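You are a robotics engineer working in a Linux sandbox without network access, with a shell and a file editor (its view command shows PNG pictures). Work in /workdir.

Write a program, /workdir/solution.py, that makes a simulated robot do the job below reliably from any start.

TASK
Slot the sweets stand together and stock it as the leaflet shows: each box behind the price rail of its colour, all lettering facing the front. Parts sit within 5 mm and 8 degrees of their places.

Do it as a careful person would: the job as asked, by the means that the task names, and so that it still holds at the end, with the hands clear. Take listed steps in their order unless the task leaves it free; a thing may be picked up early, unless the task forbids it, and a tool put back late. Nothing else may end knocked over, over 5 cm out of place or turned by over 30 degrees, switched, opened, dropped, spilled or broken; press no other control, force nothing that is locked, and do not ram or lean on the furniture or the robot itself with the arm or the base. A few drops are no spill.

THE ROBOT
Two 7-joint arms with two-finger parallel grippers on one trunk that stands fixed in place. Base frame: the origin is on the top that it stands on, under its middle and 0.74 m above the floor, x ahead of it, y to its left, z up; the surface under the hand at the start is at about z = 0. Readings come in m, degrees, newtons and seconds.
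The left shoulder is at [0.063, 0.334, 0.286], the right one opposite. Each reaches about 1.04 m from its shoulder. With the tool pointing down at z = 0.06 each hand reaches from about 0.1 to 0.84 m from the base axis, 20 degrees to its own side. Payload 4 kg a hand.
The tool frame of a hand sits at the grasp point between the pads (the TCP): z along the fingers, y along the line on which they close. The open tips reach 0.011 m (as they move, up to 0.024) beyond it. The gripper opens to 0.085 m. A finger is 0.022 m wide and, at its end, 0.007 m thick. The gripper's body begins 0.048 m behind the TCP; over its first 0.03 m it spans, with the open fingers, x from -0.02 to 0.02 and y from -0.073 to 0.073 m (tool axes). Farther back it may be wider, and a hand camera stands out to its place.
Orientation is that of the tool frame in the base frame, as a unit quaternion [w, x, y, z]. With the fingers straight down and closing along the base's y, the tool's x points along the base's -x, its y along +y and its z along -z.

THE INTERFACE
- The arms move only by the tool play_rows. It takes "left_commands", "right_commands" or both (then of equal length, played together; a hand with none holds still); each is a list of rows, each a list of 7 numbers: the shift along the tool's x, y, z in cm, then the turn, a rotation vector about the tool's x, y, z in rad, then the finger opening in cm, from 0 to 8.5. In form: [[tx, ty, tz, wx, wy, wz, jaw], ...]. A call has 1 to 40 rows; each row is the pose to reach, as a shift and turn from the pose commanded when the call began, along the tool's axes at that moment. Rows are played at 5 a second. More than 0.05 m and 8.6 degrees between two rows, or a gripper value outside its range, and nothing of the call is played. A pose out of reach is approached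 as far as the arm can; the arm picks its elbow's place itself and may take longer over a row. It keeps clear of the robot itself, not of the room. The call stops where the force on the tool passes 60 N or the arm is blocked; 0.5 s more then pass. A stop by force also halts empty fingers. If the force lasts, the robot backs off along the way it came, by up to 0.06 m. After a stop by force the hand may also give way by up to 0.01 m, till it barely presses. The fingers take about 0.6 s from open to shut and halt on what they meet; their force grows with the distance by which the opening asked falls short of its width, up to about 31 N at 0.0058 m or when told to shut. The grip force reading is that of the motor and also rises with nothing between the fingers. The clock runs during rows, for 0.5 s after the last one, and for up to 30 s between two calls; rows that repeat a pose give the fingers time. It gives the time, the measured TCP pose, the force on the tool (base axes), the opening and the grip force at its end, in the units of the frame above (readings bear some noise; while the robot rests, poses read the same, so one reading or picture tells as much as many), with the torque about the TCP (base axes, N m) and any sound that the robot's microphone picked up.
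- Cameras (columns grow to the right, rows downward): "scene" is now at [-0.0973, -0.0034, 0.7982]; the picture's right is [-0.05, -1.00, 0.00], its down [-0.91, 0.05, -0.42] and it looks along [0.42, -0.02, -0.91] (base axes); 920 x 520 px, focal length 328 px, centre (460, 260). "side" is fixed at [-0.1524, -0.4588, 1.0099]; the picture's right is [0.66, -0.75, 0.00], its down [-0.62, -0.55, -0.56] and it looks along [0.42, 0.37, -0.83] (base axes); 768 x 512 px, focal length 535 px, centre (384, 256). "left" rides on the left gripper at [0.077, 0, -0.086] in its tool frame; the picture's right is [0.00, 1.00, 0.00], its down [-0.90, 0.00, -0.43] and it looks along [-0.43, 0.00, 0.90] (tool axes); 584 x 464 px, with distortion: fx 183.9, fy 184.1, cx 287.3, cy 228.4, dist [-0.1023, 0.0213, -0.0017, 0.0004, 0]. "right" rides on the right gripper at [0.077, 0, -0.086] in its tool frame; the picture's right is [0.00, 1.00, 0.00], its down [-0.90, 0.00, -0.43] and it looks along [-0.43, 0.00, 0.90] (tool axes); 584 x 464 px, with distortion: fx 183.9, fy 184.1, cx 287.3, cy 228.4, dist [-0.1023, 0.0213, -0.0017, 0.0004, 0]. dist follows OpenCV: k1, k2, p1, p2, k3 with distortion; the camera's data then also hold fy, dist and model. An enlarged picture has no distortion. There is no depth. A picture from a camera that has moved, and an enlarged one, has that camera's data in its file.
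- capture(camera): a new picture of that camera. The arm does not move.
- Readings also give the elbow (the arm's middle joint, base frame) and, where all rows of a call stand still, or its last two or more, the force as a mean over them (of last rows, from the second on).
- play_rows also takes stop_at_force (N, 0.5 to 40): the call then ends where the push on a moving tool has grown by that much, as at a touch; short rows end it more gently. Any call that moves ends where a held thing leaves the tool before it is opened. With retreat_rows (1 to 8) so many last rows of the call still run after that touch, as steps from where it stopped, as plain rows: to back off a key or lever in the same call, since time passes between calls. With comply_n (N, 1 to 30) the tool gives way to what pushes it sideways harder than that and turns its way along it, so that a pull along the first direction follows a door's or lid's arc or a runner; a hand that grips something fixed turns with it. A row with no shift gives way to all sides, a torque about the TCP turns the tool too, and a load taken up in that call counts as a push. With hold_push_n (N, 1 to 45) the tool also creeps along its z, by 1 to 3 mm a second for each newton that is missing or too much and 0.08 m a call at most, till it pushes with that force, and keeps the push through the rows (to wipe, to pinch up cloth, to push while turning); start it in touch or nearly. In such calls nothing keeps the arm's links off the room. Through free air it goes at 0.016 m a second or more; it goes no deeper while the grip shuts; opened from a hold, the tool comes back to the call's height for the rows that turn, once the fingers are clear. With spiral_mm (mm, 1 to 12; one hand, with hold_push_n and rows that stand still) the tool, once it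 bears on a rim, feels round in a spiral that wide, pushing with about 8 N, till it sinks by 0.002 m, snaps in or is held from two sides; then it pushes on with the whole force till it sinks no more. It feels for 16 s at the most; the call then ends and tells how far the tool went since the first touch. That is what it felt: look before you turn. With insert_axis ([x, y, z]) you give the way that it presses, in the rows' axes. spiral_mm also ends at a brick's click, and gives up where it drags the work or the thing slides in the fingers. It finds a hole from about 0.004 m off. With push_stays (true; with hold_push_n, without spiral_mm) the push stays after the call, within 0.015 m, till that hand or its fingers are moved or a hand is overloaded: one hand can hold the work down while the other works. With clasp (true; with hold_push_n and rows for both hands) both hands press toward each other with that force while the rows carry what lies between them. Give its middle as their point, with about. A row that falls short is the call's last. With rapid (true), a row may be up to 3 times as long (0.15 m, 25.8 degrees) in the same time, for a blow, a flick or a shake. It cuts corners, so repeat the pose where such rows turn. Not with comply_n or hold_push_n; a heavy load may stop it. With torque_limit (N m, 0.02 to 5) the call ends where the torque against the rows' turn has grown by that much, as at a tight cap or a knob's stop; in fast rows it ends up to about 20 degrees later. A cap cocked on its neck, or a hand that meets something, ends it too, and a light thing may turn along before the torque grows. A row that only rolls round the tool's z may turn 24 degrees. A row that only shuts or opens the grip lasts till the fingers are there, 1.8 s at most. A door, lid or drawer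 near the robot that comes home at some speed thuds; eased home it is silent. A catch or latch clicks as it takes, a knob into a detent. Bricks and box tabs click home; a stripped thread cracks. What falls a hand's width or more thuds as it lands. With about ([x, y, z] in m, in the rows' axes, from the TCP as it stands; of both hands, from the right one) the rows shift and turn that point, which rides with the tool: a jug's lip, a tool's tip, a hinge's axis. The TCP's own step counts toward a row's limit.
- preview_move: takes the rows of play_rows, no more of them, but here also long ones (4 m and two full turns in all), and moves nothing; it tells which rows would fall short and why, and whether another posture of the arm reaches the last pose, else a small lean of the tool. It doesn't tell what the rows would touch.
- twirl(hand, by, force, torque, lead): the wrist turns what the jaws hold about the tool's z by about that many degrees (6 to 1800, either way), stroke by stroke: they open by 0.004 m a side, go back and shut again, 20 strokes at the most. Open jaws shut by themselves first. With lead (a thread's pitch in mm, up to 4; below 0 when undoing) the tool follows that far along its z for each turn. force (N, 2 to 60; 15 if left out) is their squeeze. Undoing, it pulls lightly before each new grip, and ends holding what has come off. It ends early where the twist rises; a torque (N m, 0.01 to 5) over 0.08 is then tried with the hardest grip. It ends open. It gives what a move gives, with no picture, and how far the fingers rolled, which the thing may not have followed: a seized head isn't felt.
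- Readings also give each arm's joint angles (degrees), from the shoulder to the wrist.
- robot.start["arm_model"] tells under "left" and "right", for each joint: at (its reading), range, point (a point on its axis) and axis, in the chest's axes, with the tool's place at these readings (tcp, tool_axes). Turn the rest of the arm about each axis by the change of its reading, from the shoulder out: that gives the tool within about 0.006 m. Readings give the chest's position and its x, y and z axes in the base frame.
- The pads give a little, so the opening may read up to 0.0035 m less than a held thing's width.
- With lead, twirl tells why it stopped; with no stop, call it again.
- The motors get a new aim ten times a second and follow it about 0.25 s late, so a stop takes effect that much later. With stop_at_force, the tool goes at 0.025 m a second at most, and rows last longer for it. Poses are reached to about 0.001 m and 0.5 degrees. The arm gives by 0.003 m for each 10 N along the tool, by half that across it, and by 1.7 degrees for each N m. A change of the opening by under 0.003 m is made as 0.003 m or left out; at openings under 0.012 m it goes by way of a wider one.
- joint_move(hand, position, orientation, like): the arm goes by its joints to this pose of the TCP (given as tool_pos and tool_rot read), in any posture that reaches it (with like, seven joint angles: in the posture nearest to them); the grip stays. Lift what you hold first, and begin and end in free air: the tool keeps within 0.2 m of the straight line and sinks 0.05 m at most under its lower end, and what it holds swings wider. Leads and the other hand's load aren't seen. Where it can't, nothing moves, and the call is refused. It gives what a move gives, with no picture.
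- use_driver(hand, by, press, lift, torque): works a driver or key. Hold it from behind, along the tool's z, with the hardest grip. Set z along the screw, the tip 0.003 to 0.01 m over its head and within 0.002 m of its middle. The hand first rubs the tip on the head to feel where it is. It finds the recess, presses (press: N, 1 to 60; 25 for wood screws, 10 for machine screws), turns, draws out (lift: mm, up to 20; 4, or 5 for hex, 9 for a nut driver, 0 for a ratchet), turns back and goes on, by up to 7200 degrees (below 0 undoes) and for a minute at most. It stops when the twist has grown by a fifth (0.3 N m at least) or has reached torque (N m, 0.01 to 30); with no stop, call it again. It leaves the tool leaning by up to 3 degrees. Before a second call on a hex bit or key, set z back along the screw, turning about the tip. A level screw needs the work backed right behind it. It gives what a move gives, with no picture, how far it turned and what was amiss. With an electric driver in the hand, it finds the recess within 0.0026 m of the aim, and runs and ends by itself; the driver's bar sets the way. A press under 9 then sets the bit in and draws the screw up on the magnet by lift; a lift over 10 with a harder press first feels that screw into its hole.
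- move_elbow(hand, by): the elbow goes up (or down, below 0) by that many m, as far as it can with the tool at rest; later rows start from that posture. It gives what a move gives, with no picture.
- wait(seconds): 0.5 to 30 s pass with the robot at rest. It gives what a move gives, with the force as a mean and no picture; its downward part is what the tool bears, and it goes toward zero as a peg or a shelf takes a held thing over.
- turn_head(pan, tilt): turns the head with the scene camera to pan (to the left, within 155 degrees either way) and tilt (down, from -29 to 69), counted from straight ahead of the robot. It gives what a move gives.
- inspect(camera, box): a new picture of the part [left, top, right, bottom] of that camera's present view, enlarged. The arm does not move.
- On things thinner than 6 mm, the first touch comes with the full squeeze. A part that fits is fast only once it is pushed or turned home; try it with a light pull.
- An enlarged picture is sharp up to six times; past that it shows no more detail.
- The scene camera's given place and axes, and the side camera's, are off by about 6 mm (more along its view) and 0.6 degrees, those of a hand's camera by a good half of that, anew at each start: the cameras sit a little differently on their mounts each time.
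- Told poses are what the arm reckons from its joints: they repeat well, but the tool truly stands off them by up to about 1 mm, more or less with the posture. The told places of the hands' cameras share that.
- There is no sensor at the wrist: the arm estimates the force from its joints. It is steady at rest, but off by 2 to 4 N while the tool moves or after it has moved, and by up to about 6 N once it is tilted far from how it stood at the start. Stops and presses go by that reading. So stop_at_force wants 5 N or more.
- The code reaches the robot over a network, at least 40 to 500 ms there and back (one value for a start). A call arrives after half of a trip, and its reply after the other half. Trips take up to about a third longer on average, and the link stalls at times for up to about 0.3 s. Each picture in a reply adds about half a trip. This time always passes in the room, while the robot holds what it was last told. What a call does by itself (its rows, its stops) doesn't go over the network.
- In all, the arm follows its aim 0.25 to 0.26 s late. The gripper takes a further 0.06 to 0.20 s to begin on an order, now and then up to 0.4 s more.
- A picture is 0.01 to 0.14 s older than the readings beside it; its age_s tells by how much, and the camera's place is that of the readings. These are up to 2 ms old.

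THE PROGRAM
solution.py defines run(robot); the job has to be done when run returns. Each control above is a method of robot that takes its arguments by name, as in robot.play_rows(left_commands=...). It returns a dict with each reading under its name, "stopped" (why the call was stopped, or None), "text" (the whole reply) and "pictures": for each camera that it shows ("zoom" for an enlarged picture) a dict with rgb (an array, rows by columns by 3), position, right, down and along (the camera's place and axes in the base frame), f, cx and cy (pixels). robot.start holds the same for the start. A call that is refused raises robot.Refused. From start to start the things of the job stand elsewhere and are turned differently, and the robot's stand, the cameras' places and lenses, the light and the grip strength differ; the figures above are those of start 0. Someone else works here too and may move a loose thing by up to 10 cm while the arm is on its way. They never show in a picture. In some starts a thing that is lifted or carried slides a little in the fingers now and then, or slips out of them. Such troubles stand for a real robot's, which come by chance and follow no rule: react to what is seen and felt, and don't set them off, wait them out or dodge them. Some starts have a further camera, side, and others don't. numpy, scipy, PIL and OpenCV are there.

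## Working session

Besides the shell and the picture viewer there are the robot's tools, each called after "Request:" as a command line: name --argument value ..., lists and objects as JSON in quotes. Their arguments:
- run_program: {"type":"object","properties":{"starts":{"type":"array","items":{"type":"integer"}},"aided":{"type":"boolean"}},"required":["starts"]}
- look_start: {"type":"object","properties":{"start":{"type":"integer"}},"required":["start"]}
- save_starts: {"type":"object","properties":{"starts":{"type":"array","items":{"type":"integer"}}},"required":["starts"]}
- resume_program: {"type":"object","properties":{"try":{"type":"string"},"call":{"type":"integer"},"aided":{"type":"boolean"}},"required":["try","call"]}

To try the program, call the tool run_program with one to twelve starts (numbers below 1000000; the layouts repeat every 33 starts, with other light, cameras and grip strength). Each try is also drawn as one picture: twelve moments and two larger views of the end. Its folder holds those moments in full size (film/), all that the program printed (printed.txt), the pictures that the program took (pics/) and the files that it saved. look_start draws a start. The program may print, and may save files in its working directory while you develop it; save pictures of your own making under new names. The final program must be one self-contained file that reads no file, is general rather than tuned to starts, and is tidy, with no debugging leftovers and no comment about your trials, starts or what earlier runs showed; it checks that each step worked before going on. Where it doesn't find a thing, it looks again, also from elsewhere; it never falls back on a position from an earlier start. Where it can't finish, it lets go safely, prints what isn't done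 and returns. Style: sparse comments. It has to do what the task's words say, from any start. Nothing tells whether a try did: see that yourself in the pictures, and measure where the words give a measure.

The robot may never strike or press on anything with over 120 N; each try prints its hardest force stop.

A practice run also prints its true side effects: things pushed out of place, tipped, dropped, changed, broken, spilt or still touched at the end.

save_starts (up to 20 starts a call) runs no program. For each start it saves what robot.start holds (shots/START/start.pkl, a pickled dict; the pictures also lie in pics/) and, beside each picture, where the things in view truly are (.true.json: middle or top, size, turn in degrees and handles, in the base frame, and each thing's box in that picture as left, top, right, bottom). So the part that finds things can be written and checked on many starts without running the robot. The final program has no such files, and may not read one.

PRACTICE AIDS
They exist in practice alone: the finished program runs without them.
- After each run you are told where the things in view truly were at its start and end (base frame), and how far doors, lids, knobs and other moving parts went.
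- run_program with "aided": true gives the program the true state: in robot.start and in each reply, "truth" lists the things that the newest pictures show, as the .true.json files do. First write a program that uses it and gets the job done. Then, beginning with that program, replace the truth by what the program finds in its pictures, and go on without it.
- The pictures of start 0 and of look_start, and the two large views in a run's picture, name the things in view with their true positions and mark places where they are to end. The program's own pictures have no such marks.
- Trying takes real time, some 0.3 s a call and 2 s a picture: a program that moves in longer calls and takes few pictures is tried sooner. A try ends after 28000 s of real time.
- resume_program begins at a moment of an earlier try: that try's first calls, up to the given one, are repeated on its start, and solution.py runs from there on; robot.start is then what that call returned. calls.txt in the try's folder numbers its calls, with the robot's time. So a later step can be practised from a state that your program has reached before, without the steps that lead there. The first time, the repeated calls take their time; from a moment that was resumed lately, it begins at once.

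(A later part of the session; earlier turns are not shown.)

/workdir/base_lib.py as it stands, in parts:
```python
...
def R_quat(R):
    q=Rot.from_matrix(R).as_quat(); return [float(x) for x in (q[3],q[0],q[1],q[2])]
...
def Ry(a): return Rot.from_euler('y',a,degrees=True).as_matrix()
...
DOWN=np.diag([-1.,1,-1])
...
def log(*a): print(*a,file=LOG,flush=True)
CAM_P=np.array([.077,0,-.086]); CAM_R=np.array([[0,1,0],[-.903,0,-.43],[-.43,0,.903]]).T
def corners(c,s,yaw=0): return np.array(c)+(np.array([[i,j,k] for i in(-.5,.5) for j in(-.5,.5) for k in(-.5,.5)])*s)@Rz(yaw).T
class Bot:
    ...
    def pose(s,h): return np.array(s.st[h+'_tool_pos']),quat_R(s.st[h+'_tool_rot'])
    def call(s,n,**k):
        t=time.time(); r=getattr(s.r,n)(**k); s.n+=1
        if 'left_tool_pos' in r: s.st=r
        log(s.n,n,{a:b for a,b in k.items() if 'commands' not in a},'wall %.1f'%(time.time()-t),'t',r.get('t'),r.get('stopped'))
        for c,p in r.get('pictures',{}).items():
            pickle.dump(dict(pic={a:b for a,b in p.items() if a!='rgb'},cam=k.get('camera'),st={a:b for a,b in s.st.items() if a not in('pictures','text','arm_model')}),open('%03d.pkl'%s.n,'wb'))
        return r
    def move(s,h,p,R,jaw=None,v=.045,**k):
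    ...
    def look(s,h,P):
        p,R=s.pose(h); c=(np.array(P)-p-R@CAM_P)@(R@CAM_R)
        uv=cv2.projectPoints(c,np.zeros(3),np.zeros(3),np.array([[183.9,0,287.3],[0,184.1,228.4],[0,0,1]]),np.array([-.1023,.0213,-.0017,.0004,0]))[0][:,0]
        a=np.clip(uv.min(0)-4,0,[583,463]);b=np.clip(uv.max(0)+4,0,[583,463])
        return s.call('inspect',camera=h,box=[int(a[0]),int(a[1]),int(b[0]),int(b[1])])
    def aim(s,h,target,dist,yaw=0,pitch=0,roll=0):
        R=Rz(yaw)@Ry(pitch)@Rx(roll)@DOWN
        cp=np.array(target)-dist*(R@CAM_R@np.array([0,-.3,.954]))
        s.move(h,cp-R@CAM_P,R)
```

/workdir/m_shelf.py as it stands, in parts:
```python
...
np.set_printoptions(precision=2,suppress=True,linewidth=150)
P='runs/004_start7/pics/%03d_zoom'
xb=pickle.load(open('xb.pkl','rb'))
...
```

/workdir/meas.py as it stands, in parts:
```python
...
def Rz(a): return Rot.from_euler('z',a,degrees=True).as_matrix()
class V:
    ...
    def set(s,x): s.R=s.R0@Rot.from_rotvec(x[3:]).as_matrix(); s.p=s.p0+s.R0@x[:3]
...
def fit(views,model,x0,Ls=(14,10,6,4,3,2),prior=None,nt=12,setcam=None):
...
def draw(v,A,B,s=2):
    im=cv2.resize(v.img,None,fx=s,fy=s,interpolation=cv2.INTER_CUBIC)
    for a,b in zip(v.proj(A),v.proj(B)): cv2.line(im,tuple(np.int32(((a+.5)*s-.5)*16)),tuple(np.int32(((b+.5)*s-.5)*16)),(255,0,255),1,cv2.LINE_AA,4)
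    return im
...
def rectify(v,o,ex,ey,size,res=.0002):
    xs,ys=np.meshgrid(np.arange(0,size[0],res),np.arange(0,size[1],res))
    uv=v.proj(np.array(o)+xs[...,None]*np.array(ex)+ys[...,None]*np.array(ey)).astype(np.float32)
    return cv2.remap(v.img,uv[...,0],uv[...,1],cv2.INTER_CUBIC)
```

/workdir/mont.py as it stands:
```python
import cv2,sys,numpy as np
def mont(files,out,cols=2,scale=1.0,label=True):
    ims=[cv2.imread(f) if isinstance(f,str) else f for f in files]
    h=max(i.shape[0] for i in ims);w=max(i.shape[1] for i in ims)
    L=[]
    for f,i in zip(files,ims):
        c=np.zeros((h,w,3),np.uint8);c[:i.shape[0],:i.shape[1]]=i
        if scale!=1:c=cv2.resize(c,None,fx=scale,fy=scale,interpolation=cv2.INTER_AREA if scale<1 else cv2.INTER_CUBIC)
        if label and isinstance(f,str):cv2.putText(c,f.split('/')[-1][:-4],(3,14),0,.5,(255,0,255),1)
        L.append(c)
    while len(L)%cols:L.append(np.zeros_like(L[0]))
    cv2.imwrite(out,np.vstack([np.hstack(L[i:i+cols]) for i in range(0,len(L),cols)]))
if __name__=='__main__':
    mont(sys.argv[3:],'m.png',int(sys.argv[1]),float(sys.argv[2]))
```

View /workdir/m.png

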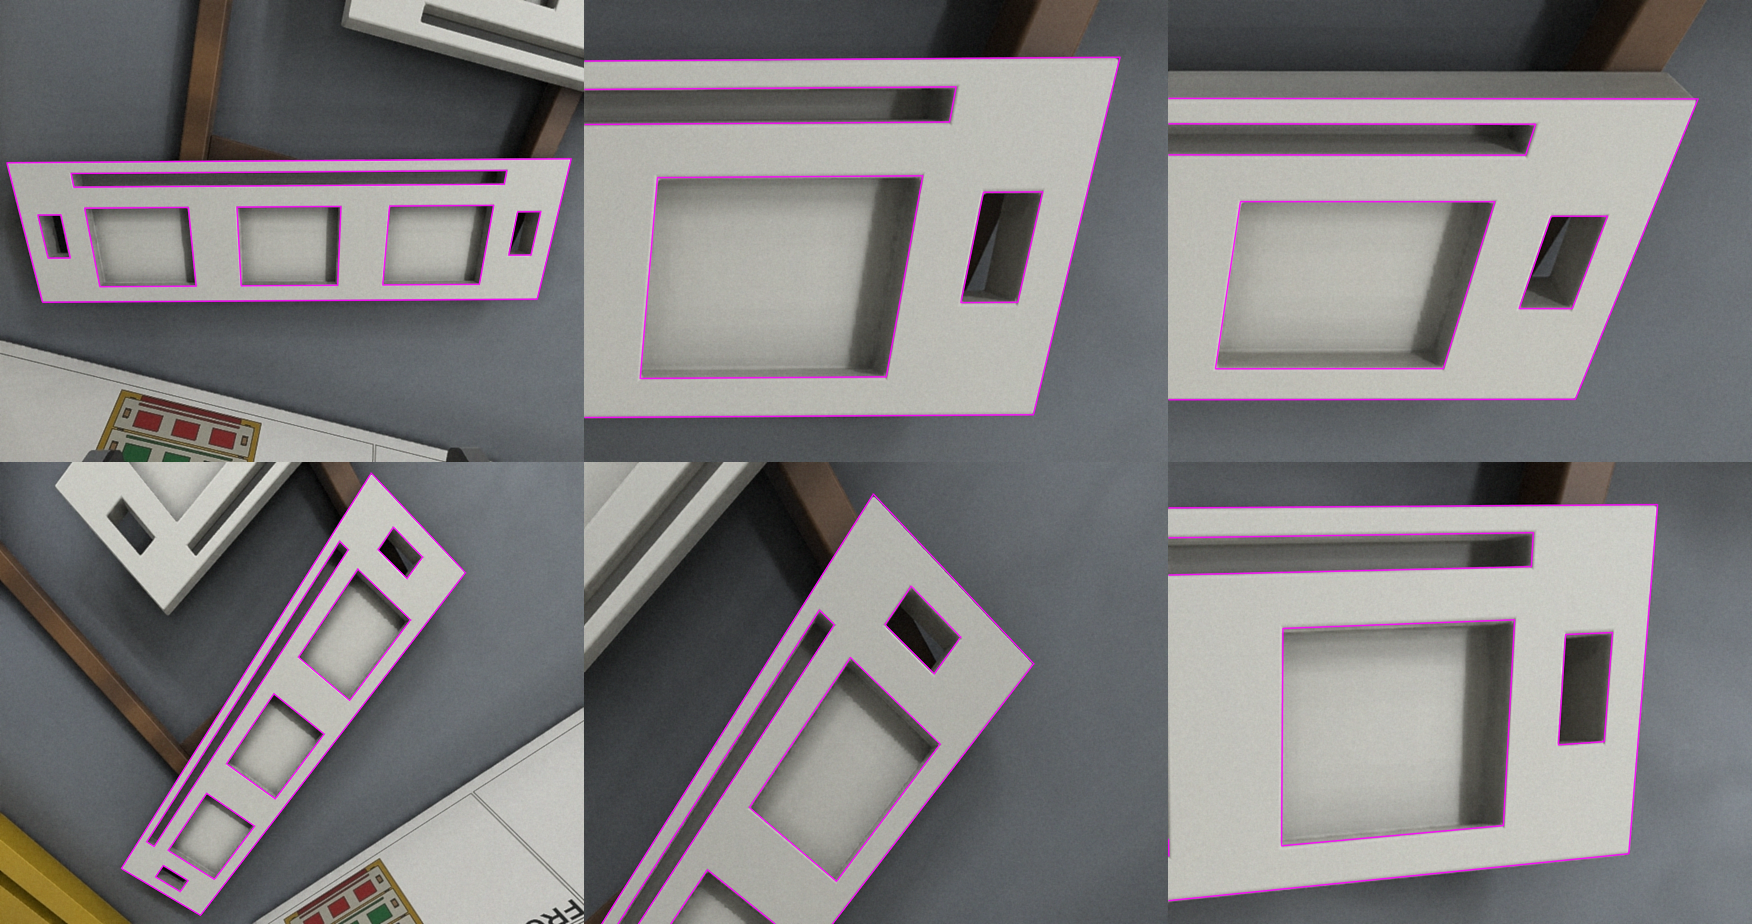

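```bash
cd /workdir; cat > m_side.py <<'E'
from meas import *
np.set_printoptions(precision=2,suppress=True,linewidth=150)
P='runs/004_start7/pics/%03d_zoom'
R=Rz(-94); ex=R[:,0]; ey=R[:,1]
ims=[]
for i,c,h in((50,[.456,-.251,0],.004),(54,[.456,-.251,0],.004),(56,[.456,-.251,0],.004),(56,[.412,-.248,0],.0025)):
    v=V(P%i); o=np.array(c)-ey*h-ex*.13+[0,0,.22]
    im=rectify(v,o,ex,[0,0,-1],(.26,.22),.0003)
    for k in range(0,261,20):
        cv2.line(im,(int(k/.3),0),(int(k/.3),10),(255,255,255)); cv2.putText(im,str(k-130),(int(k/.3),22),0,.4,(255,255,255))
        cv2.line(im,(0,int(k/.3)),(10,int(k/.3)),(255,255,255)); cv2.putText(im,str(220-k),(12,int(k/.3)+4),0,.4,(255,255,255))
    ims.append(im)
from mont import mont
mont(ims,'m.png',2)
E
python3 m_side.py
```

```text
(no output)
```

View /workdir/m.png

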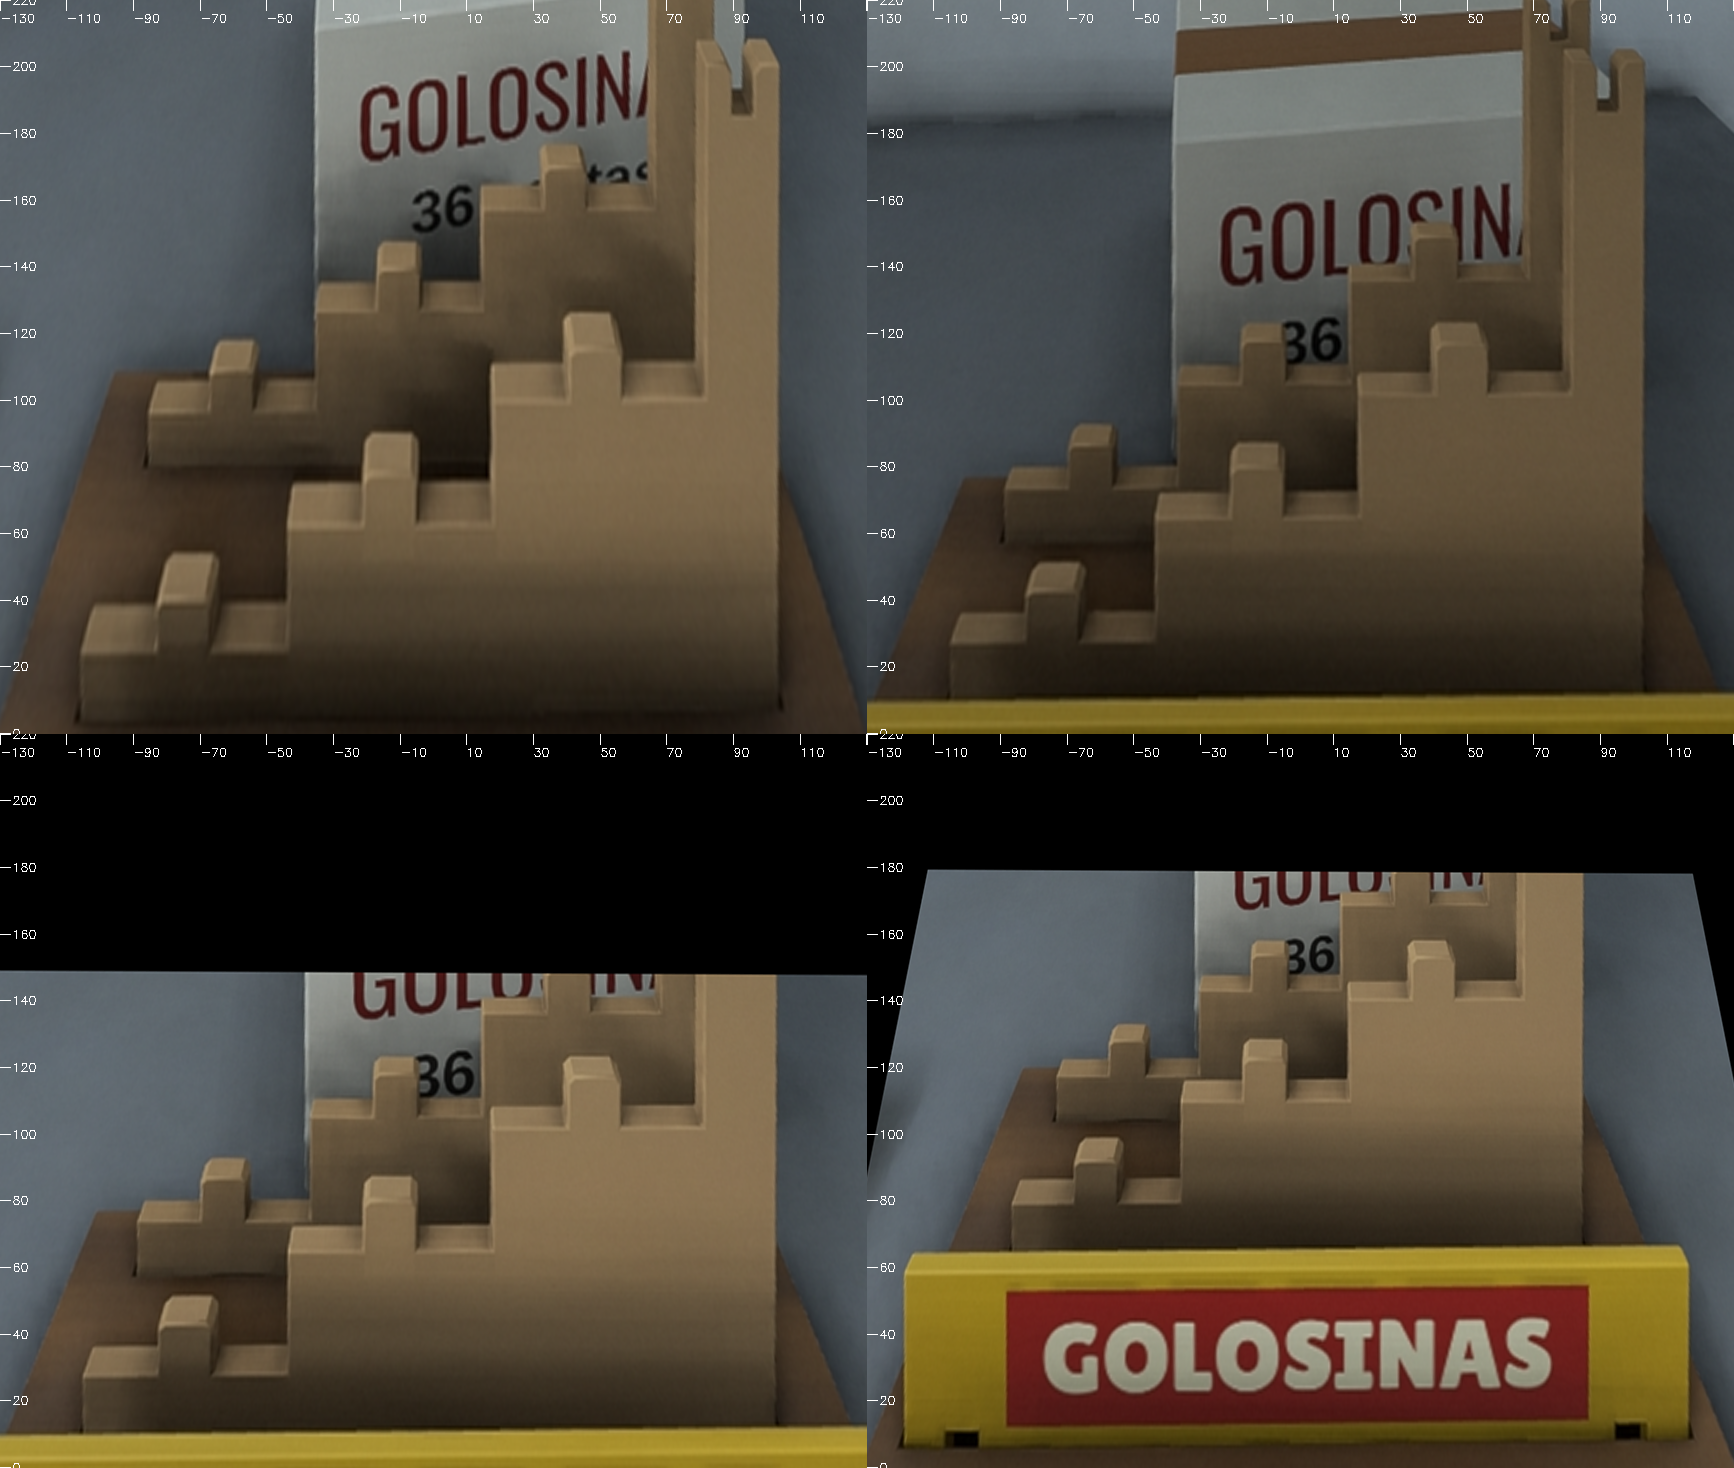

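```bash
cd /workdir; cat > m_side2.py <<'E'
from meas import *
np.set_printoptions(precision=2,suppress=True,linewidth=170)
P='runs/004_start7/pics/%03d_zoom'
vs=[V(P%i) for i in (46,47,48,50,51,52,54,55,56)]
def setcam(x):
    for v in vs: v.set(x[:6])
names='cx cy yaw e1 e2 e3 h1 h2 h3 t1 t2 t3 tw th nc nw nz hx hw hz ht gx'.split()
def model(x):
    cx,cy,yaw,e1,e2,e3,h1,h2,h3,t1,t2,t3,tw,th,nc,nw,nz,hx,hw,hz,ht,gx=x[6:]
    L=[]
    def seg(a,b,y): L.append(([a[0],y,a[1]],[b[0],y,b[1]]))
    for (a,b,h,t,hp) in((-.102,e1,h1,t1,.02),(e1,e2,h2,t2,h1),(e2,e3,h3,t3,h2)):
        for y in(-.004,.004):
            seg((a,h),(t-tw,h),y);seg((t+tw,h),(b-.003,h),y)
        seg((a,hp+.006),(a,h),-.004 if a<.0 else -.004)
        seg((t-tw,h),(t-tw,h+.01),-.004);seg((t+tw,h),(t+tw,h+.01),-.004)
        seg((t-.005,h+th),(t+.005,h+th),.0025)
    seg((e3,h3),(e3,.2),-.004);seg((e3,h3+.01),(e3,.2),.004);seg((.102,.03),(.102,.2),-.004)
    seg((nc-nw,nz),(nc-nw,.2),-.004);seg((nc+nw,nz),(nc+nw,.2),-.004);seg((nc-nw,nz),(nc+nw,nz),-.004)
    seg((e3+.002,.206),(nc-nw-.003,.206),.004);seg((nc+nw+.003,.206),(.1,.206),.004)
    y=-.044
    seg((hx-hw,hz),(hx+hw,hz),y+ht);seg((hx-hw,hz),(hx+hw,hz),y-ht);seg((hx-hw,.03),(hx-hw,hz),y-ht);seg((hx+hw,.03),(hx+hw,hz),y-ht)
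    y=-.088
    seg((gx-.085,.036),(gx+.085,.036),y+.002);seg((gx-.085,.036),(gx+.085,.036),y-.002);seg((gx-.085,.022),(gx-.085,.036),y-.002);seg((gx+.085,.022),(gx+.085,.036),y-.002)
    A=np.array([l[0] for l in L]);B=np.array([l[1] for l in L])
    R=Rz(np.degrees(yaw)); return A@R.T+[cx,cy,0],B@R.T+[cx,cy,0]
x=np.array([0,0,0,0,0,0,.4585,-.251,np.radians(-94),-.042,.018,.08,.034,.07,.106,-.072,-.012,.048,.008,.015,.091,.003,.19,0,.115,.066,.0025,0])
x=fit(vs,model,x,Ls=(12,10,8,6,5,4,3),setcam=setcam,nt=10,prior=lambda x:np.r_[x[:3]/.003,x[3:6]/.006]);print(x[:6]*1000,dict(zip(names,np.round(x[6:]*1000,2).tolist())))
from mont import mont
mont([draw(vs[i],*model(x),1) for i in (1,4,5,6,7,8)],'m.png',3)
E
python3 m_side2.py
```

```text
median res 0.5136745765691789 1882
[ -0.14  -3.39  10.89 -37.78   1.82 -18.4 ] {'cx': 471.5, 'cy': -254.48, 'yaw': -1611.12, 'e1': -43.76, 'e2': 15.71, 'e3': 77.22, 'h1': 42.61, 'h2': 76.54, 'h3': 110.94, 't1': -72.84, 't2': -13.74, 't3': 45.95, 'tw': 8.2, 'th': 5.67, 'nc': 91.54, 'nw': -0.0, 'nz': 189.99, 'hx': -0.94, 'hw': 117.59, 'hz': 65.24, 'ht': -0.04, 'gx': -1.29}
```

View /workdir/m.png

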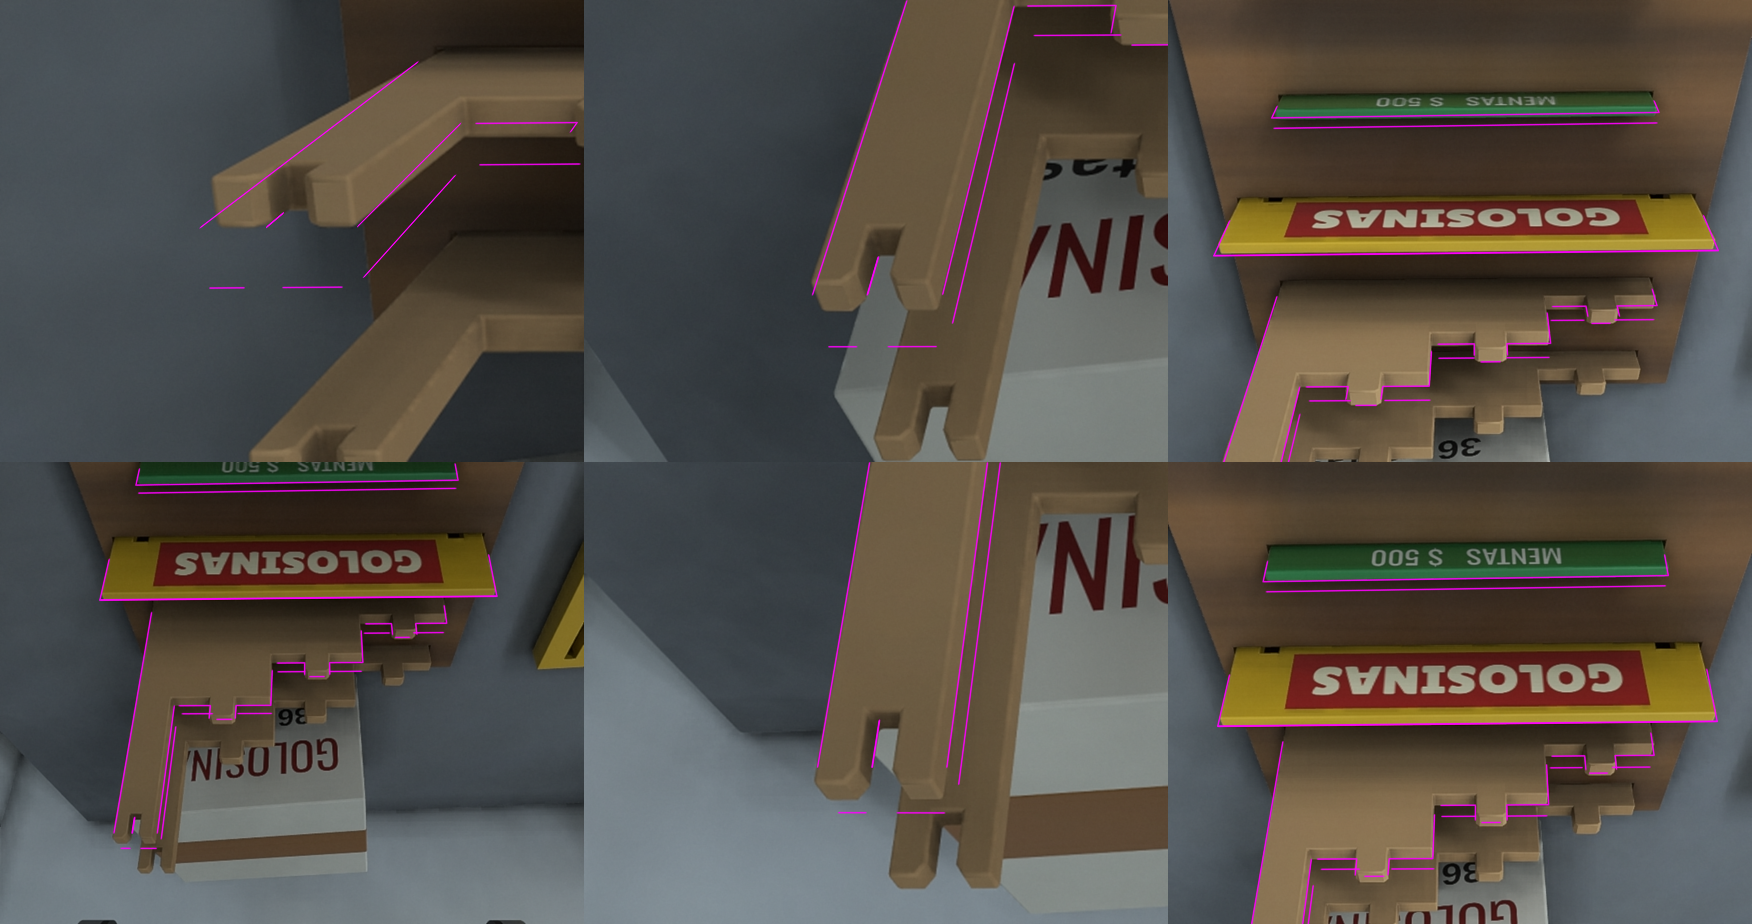

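```bash
cd /workdir; python3 mont.py 2 0.95 shots/9/pics/000_scene.png shots/9/pics/000_side.png shots/19/pics/000_scene.png shots/19/pics/000_side.png; python3 -c "
import pickle
for s in range(20):
    d=pickle.load(open(f'shots/{s}/start.pkl','rb')); print(s,d['left_joint angles'],d['right_joint angles'],d['left_tool_rot'],d['right_tool_rot'])"
```

```text
0 [34.4, 23.0, -16.6, 86.5, 6.8, 71.4, 128.0] [37.6, 27.6, 72.0, 82.9, -26.2, 88.1, -146.7] [0.0, 0.0, 1.0, 0.0] [0.0, -0.001, 1.0, 0.0]
1 [53.7, 36.9, 18.0, 52.4, -10.7, 92.0, 140.5] [-24.4, 23.9, 19.5, 83.1, -8.1, 74.3, -135.5] [0.001, 0.0, 1.0, 0.0] [0.0, 0.0, 1.0, -0.001]
2 [50.6, 37.5, 10.1, 48.6, -6.1, 94.4, 137.0] [4.2, 22.7, 43.6, 80.2, -15.6, 83.2, -141.0] [0.0, 0.0, 1.0, 0.0] [0.0, 0.0, 1.0, 0.0]
3 [54.0, 26.6, 5.5, 77.9, -2.6, 75.6, 131.6] [-24.0, 22.1, 23.5, 79.0, -8.7, 80.7, -132.7] [0.0, 0.0, 1.0, 0.0] [0.0, 0.0, 1.0, 0.0]
4 [36.5, 18.2, 63.6, 87.2, -16.3, 84.6, -152.5] [33.7, 16.5, -10.8, 87.7, 3.1, 76.1, 135.2] [0.001, 0.0, 1.0, 0.0] [0.0, 0.0, 1.0, 0.0]
5 [27.8, 41.2, -16.5, 47.6, 10.7, 92.4, 140.2] [-59.1, 25.0, 19.5, 83.3, -8.4, 73.2, -100.6] [-0.001, 0.001, 1.0, 0.0] [0.0, 0.0, 1.0, 0.0]
6 [47.6, 23.2, 1.7, 87.9, -0.8, 68.9, 134.3] [-57.0, 24.3, 23.0, 80.4, -9.5, 77.1, -99.7] [0.0, 0.0, 1.0, 0.0] [0.0, 0.0, 1.0, -0.001]
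7 [-12.0, 28.4, -41.5, 87.6, 19.4, 71.3, 147.6] [-12.0, 18.8, -46.4, 94.1, 14.2, 73.1, 143.0] [0.001, -0.001, 1.0, 0.0] [0.001, 0.0, 1.0, 0.0]
8 [53.9, 25.9, 4.7, 67.8, -2.1, 86.3, 130.4] [-13.8, 22.4, 27.7, 86.0, -10.6, 74.1, -137.4] [0.0, 0.0, 1.0, -0.001] [0.001, 0.001, 1.0, 0.0]
9 [7.7, 34.5, 45.7, 77.5, -24.4, 78.0, -142.0] [35.6, 15.5, -7.5, 87.8, 2.1, 76.8, 136.8] [0.0, 0.001, 1.0, 0.001] [0.0, 0.0, 1.0, 0.0]
10 [41.1, 22.0, -7.2, 84.8, 2.8, 73.3, 131.4] [14.7, 24.7, 46.4, 92.4, -18.6, 71.0, -144.7] [0.0, 0.0, 1.0, 0.0] [0.0, 0.0, 1.0, 0.0]
11 [6.9, 23.0, -30.3, 91.7, 12.2, 68.5, 140.3] [-32.5, 32.3, -73.4, 81.7, 30.9, 88.2, 140.9] [0.001, 0.0, 1.0, 0.0] [0.001, 0.0, 1.0, 0.0]
12 [33.5, 44.0, -8.9, 36.8, 6.3, 99.5, 141.0] [-14.5, 20.5, 30.6, 78.4, -10.4, 83.9, -135.3] [0.0, 0.0, 1.0, 0.0] [0.0, -0.001, 1.0, 0.001]
13 [44.5, 24.0, -3.7, 86.7, 1.6, 69.3, 131.6] [26.4, 19.0, 56.7, 92.5, -16.3, 77.3, -147.5] [0.0, 0.0, 1.0, 0.0] [0.001, 0.0, 1.0, 0.001]
14 [38.5, 27.8, -17.3, 82.1, 8.5, 71.3, 123.3] [-11.5, 2.9, 20.9, 96.2, -1.2, 81.0, -147.7] [0.001, -0.001, 1.0, 0.001] [0.001, 0.002, 1.0, 0.001]
15 [-18.6, 26.0, -48.6, 83.2, 19.6, 79.5, 149.3] [-23.0, 18.9, -60.0, 89.4, 16.5, 81.2, 141.8] [0.001, 0.0, 1.0, 0.0] [0.001, 0.0, 1.0, 0.0]
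16 [36.7, 29.3, 79.4, 94.5, -29.2, 80.9, -133.8] [36.6, 15.4, -7.2, 80.9, 1.9, 83.9, 136.2] [0.0, 0.0, 1.0, 0.0] [-0.001, 0.0, 1.0, 0.0]
17 [35.2, 48.6, -15.7, 36.0, 11.8, 96.3, 135.6] [10.0, 19.7, 42.5, 99.1, -14.4, 66.8, -143.5] [0.0, 0.0, 1.0, 0.0] [0.0, 0.0, 1.0, 0.0]
18 [38.6, 27.8, -18.6, 78.3, 8.8, 75.4, 122.5] [50.3, 20.9, 91.4, 101.1, -21.3, 80.1, -135.0] [0.0, 0.0, 1.0, 0.0] [0.0, 0.0, 1.0, 0.0]
19 [34.0, 44.6, -9.4, 40.7, 6.6, 95.1, 139.8] [-20.2, 25.1, 22.5, 82.0, -9.7, 74.8, -136.7] [0.0, 0.0, 1.0, 0.0] [0.0, 0.0, 1.0, 0.0]
```

View /workdir/m.png

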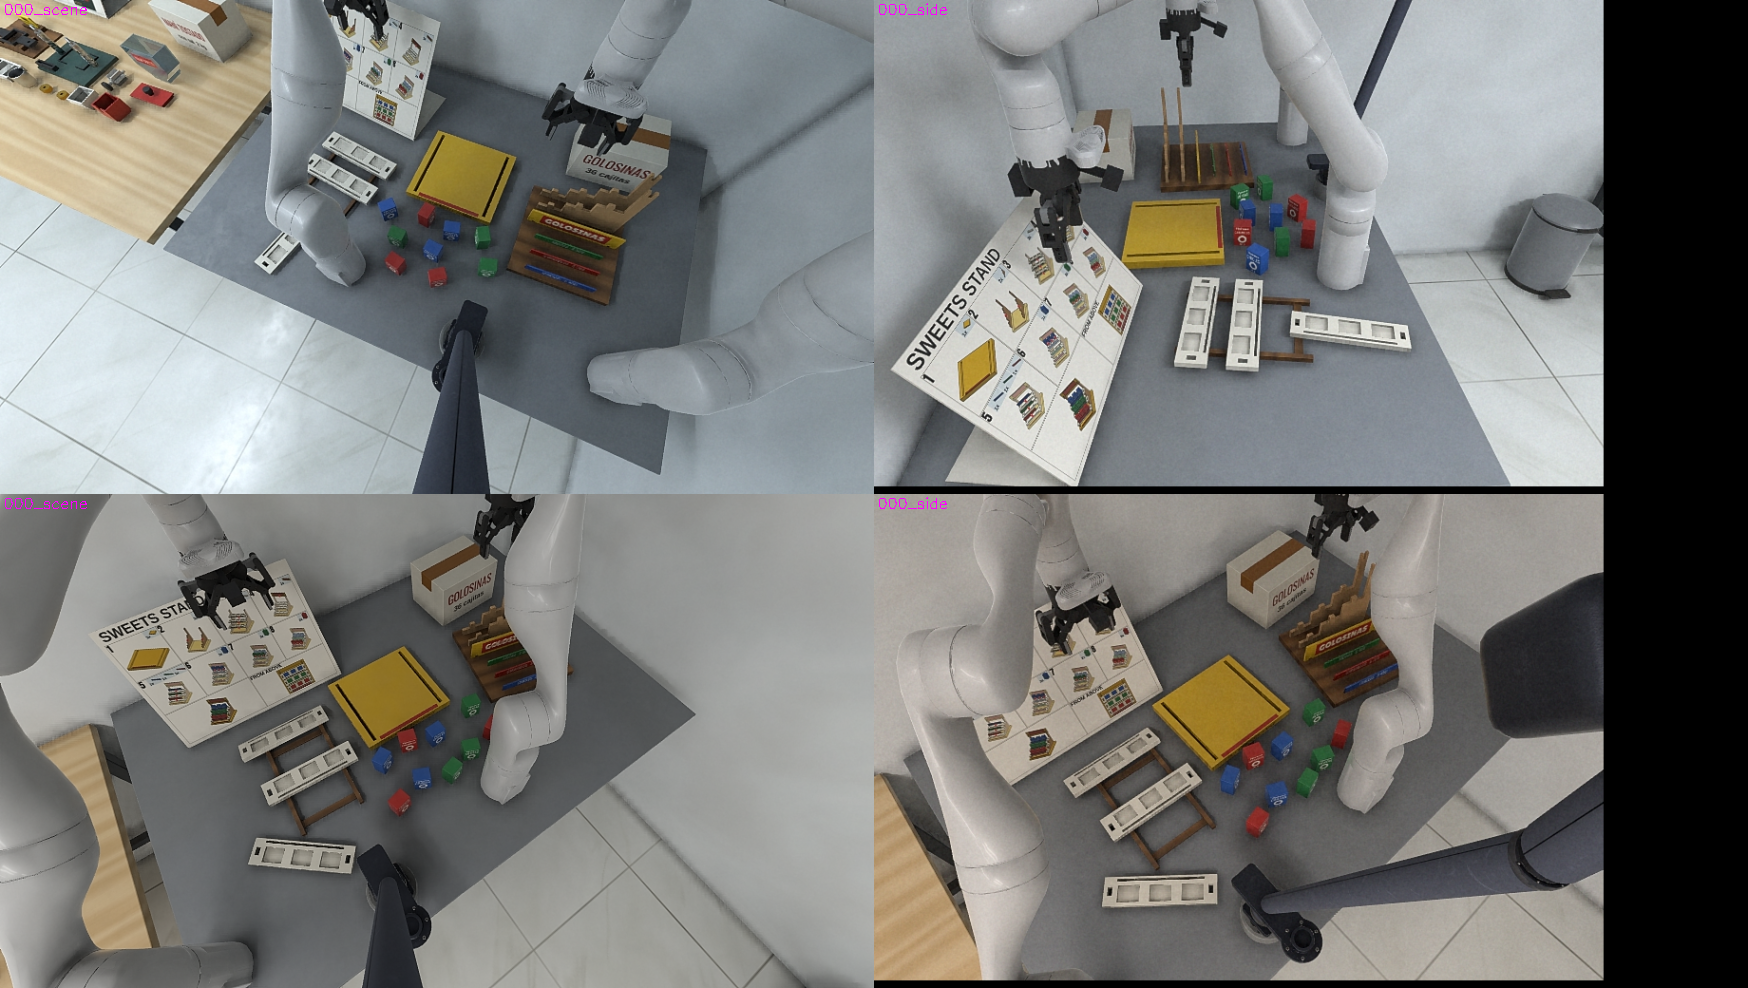

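```bash
cd /workdir; cat >> base_lib.py <<'E'
def hat(a): return np.array([[0,-a[2],a[1]],[a[2],0,-a[0]],[-a[1],a[0],0]])
class Kin:
    def __init__(s,st,h):
        m=st['arm_model'][h]; o=np.array(st['chest position']); C=np.array(st['chest axes']).T
        s.q0=np.radians(m['at']); s.lim=np.radians(m['range']); s.pt=np.array(m['point'])@C.T+o
        s.ax=np.array(m['axis'])@C.T; s.ax/=np.linalg.norm(s.ax,axis=1)[:,None]
        s.tcp=C@m['tcp']+o; s.R0=Rot.from_matrix(C@np.array(m['tool_axes']).T).as_matrix()
        s.K=[hat(a) for a in s.ax]
    def fk(s,q):
        R=np.eye(3);t=np.zeros(3);P=[];A=[]
        for i,d in enumerate(q-s.q0):
            P.append(R@s.pt[i]+t);A.append(R@s.ax[i]); K=s.K[i]
            R=R@(np.eye(3)+np.sin(d)*K+(1-np.cos(d))*K@K); t=P[-1]-R@s.pt[i]
        return R@s.tcp+t,R@s.R0,np.array(P),np.array(A)
    def ik(s,p,R,q,n=60):
        q=np.array(q,float)
        for _ in range(n):
            x,Q,P,A=s.fk(q); e=np.r_[p-x,.3*Rot.from_matrix(R@Q.T).as_rotvec()]
            if np.linalg.norm(e)<1e-4: return q
            J=np.r_[np.cross(A,x-P).T,.3*A.T]
            d=J.T@np.linalg.solve(J@J.T+1e-4*np.eye(6),e); q=q+d*min(1,.4/abs(d).max())
            q=(q+np.pi)%(2*np.pi)-np.pi
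def jmove(b,h,p,R):
    k=Kin(b.r.start,h); best=None
    az=-np.arctan2(p[1]-k.pt[1][1],p[0]-k.pt[1][0])
    for q7 in(-2,0,2):
      for q5 in(-1,0,1):
        q=k.ik(np.array(p),R,[az,.4,0,1.5,q5,1.2,q7])
        if q is None or (q<k.lim[:,0]).any() or (q>k.lim[:,1]).any(): continue
        c=q[2]**2+.2*q[4]**2
        if best is None or c<best[0]: best=(c,q)
    r=b.call('joint_move',hand=h,position=[float(x) for x in p],orientation=R_quat(R),like=np.degrees(best[1]).round(1).tolist())
    log('   q',r[h+'_joint angles'],np.round((b.pose(h)[0]-p)*1000,1))
def campose(cp,target,tilt_up=15):
    """tool pose that puts the hand camera at cp with target above the picture's middle"""
    d=np.array(target)-cp; yaw=np.degrees(np.arctan2(d[1],d[0])); el=np.degrees(np.arctan2(np.hypot(d[0],d[1]),-d[2]))
    R=Rz(yaw)@Ry(-(el-25.5+tilt_up))@DOWN
    return np.array(cp)-R@CAM_P,R
E
cat base_lib.py > solution.py; cat >> solution.py <<'E'
def run(robot):
    b=Bot(robot)
    B=np.array([.417,.061,.022]); C=corners(B-[0,0,.01],[.235,.25,.025])
    jmove(b,'right',[.45,-.35,.36],Rz(-30)@DOWN)
    for yaw,pitch,roll,d in [(0,0,0,.22),(0,0,0,.35),(60,0,0,.25),(-25,0,0,.25),(0,-25,0,.28),(0,10,20,.28),(0,10,-20,.28)]:
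        b.aim('left',B,d,yaw,pitch,roll); b.look('left',C)
    H=np.array([.42,-.2,.25])
    b.move('left',[.4,.25,.4],DOWN)
    jmove(b,'left',*campose(np.array([.42,.2,.33]),[.42,-.2,.33],12))
    box=corners(H+[0,0,.1],[.26,.02,.3])
    jmove(b,'right',H,Rz(-89)@DOWN)
    for jaw in(8.5,5.6,4,2.4,0):
        b.move('right',H,Rz(-90)@DOWN,jaw=jaw); b.call('wait',seconds=.6); b.look('left',box)
    b.move('right',H,Rz(-180)@DOWN,jaw=0); b.look('left',box)
    b.move('right',H,Rz(-180)@DOWN,jaw=8.5); b.call('wait',seconds=.6); b.look('left',box)
    R=Rz(-94)@DOWN; u=Rz(-94)[:,0]; n=Rz(-94)[:,1]
    for name,c,zg,dx in(('side',np.array([.456,-.251,0]),.108,.03),('header',np.array([.412,-.248,0]),.072,0),('rail',np.array([.368,-.2455,0]),.049,0)):
        g=c+u*dx+[0,0,zg]
        b.move('right',g*[1,1,0]+[0,0,.3],R,jaw=2.4)
        b.move('right',g+[0,0,.05],R); b.move('right',g+[0,0,.05],R); b.look('right',corners(c+[0,0,.05],[.24,.06,.1],-94))
        b.move('right',g,R,stop_at_force=10)
        b.move('right',g,R,jaw=0); b.call('capture',camera='right')
        b.move('right',g+[0,0,.03],R,v=.01)
        b.move('right',g*[1,1,0]+[0,0,.33],R)
        G=np.array([.42,-.05,.335 if name!='rail' else .35])
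        b.move('right',G,DOWN@Rz(180)@Rz(0) if 0 else Rz(-180)@DOWN)
        b.call('capture',camera='right')
        z={'side':-.0,'header':-.04,'rail':-.025}[name]
        b.look('left',corners(G+[dx,0,z],[.25,.01,.22 if name=='side' else .06]))
        for sx in(-1,1):
            b.look('left',corners(G+[dx+sx*.085,0,z-(.085 if name=='side' else 0)],[.08,.01,.07]))
        if name=='side': b.look('left',corners(G+[-.06,0,.085],[.06,.01,.05]));b.look('left',corners(G+[-.01,0,.0],[.08,.01,.05]))
        b.move('right',g*[1,1,0]+[0,0,.33],R)
        b.move('right',g+[0,0,.03],R); b.move('right',g+[0,0,.03],R)
        b.move('right',g,R,stop_at_force=10)
        b.move('right',*b.pose('right'),jaw=2.4)
        b.move('right',g*[1,1,0]+[0,0,.3],R)
E
cat > lastrun.sh <<'E'
ls -d /workdir/runs/* | tail -1
E
```

```text
(no output)
```

Request:
run_program --starts '[7]'

```text
start 7: the program ran to its end; ended at 125 s after 100 calls; force stops 0; side effects: none; picture: runs/005_start7/film.png
truly, at the start (base frame, m): stepped side middle [0.456, -0.251, 0.106], turned -94.0 degrees; stepped side middle [0.5, -0.253, 0.106], turned -94.0 degrees; white shelf middle [0.218, 0.369, 0.018], turned -70.0 degrees; red price rail middle [0.324, -0.243, 0.023], turned -94.0 degrees; toffee box middle [0.251, 0.08, 0.028], turned -4.0 degrees; toffee box middle [0.178, -0.157, 0.028], turned -46.0 degrees; toffee box middle [0.167, 0.21, 0.028], turned -68.0 degrees; white shelf middle [0.336, 0.445, 0.017], turned 93.0 degrees; green price rail middle [0.368, -0.245, 0.023], turned -94.0 degrees; mint box middle [0.242, -0.067, 0.028], turned -1.0 degrees; mint box middle [0.197, 0.125, 0.028], turned -101.0 degrees; mint box middle [0.192, -0.009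, 0.028], turned -78.0 degrees; white shelf middle [0.441, 0.335, 0.018], turned -76.0 degrees; blue price rail middle [0.28, -0.24, 0.023], turned -94.0 degrees; gum box middle [0.264, 0.187, 0.028], turned -71.0 degrees; gum box middle [0.142, 0.08, 0.028], turned -81.0 degrees
truly, at the end (base frame, m): stepped side middle [0.455, -0.25, 0.106], turned -94.0 degrees; stepped side middle [0.499, -0.253, 0.106], turned -94.0 degrees; white shelf middle [0.218, 0.369, 0.018], turned -70.0 degrees; red price rail middle [0.323, -0.241, 0.023], turned -94.0 degrees; toffee box middle [0.251, 0.08, 0.028], turned -4.0 degrees; toffee box middle [0.178, -0.157, 0.028], turned -46.0 degrees; toffee box middle [0.167, 0.21, 0.028], turned -68.0 degrees; white shelf middle [0.336, 0.445, 0.017], turned 93.0 degrees; green price rail middle [0.368, -0.245, 0.023], turned -94.0 degrees; mint box middle [0.242, -0.067, 0.028], turned -1.0 degrees; mint box middle [0.197, 0.125, 0.028], turned -101.0 degrees; mint box middle [0.192, -0.009, 0.028], turned -78.0 degrees; white shelf middle [0.441, 0.335, 0.018], turned -76.0 degrees; blue price rail middle [0.279, -0.238, 0.023], turned -94.0 degrees; gum box middle [0.264, 0.187, 0.028], turned -71.0 degrees; gum box middle [0.142, 0.08, 0.028], turned -81.0 degrees
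```

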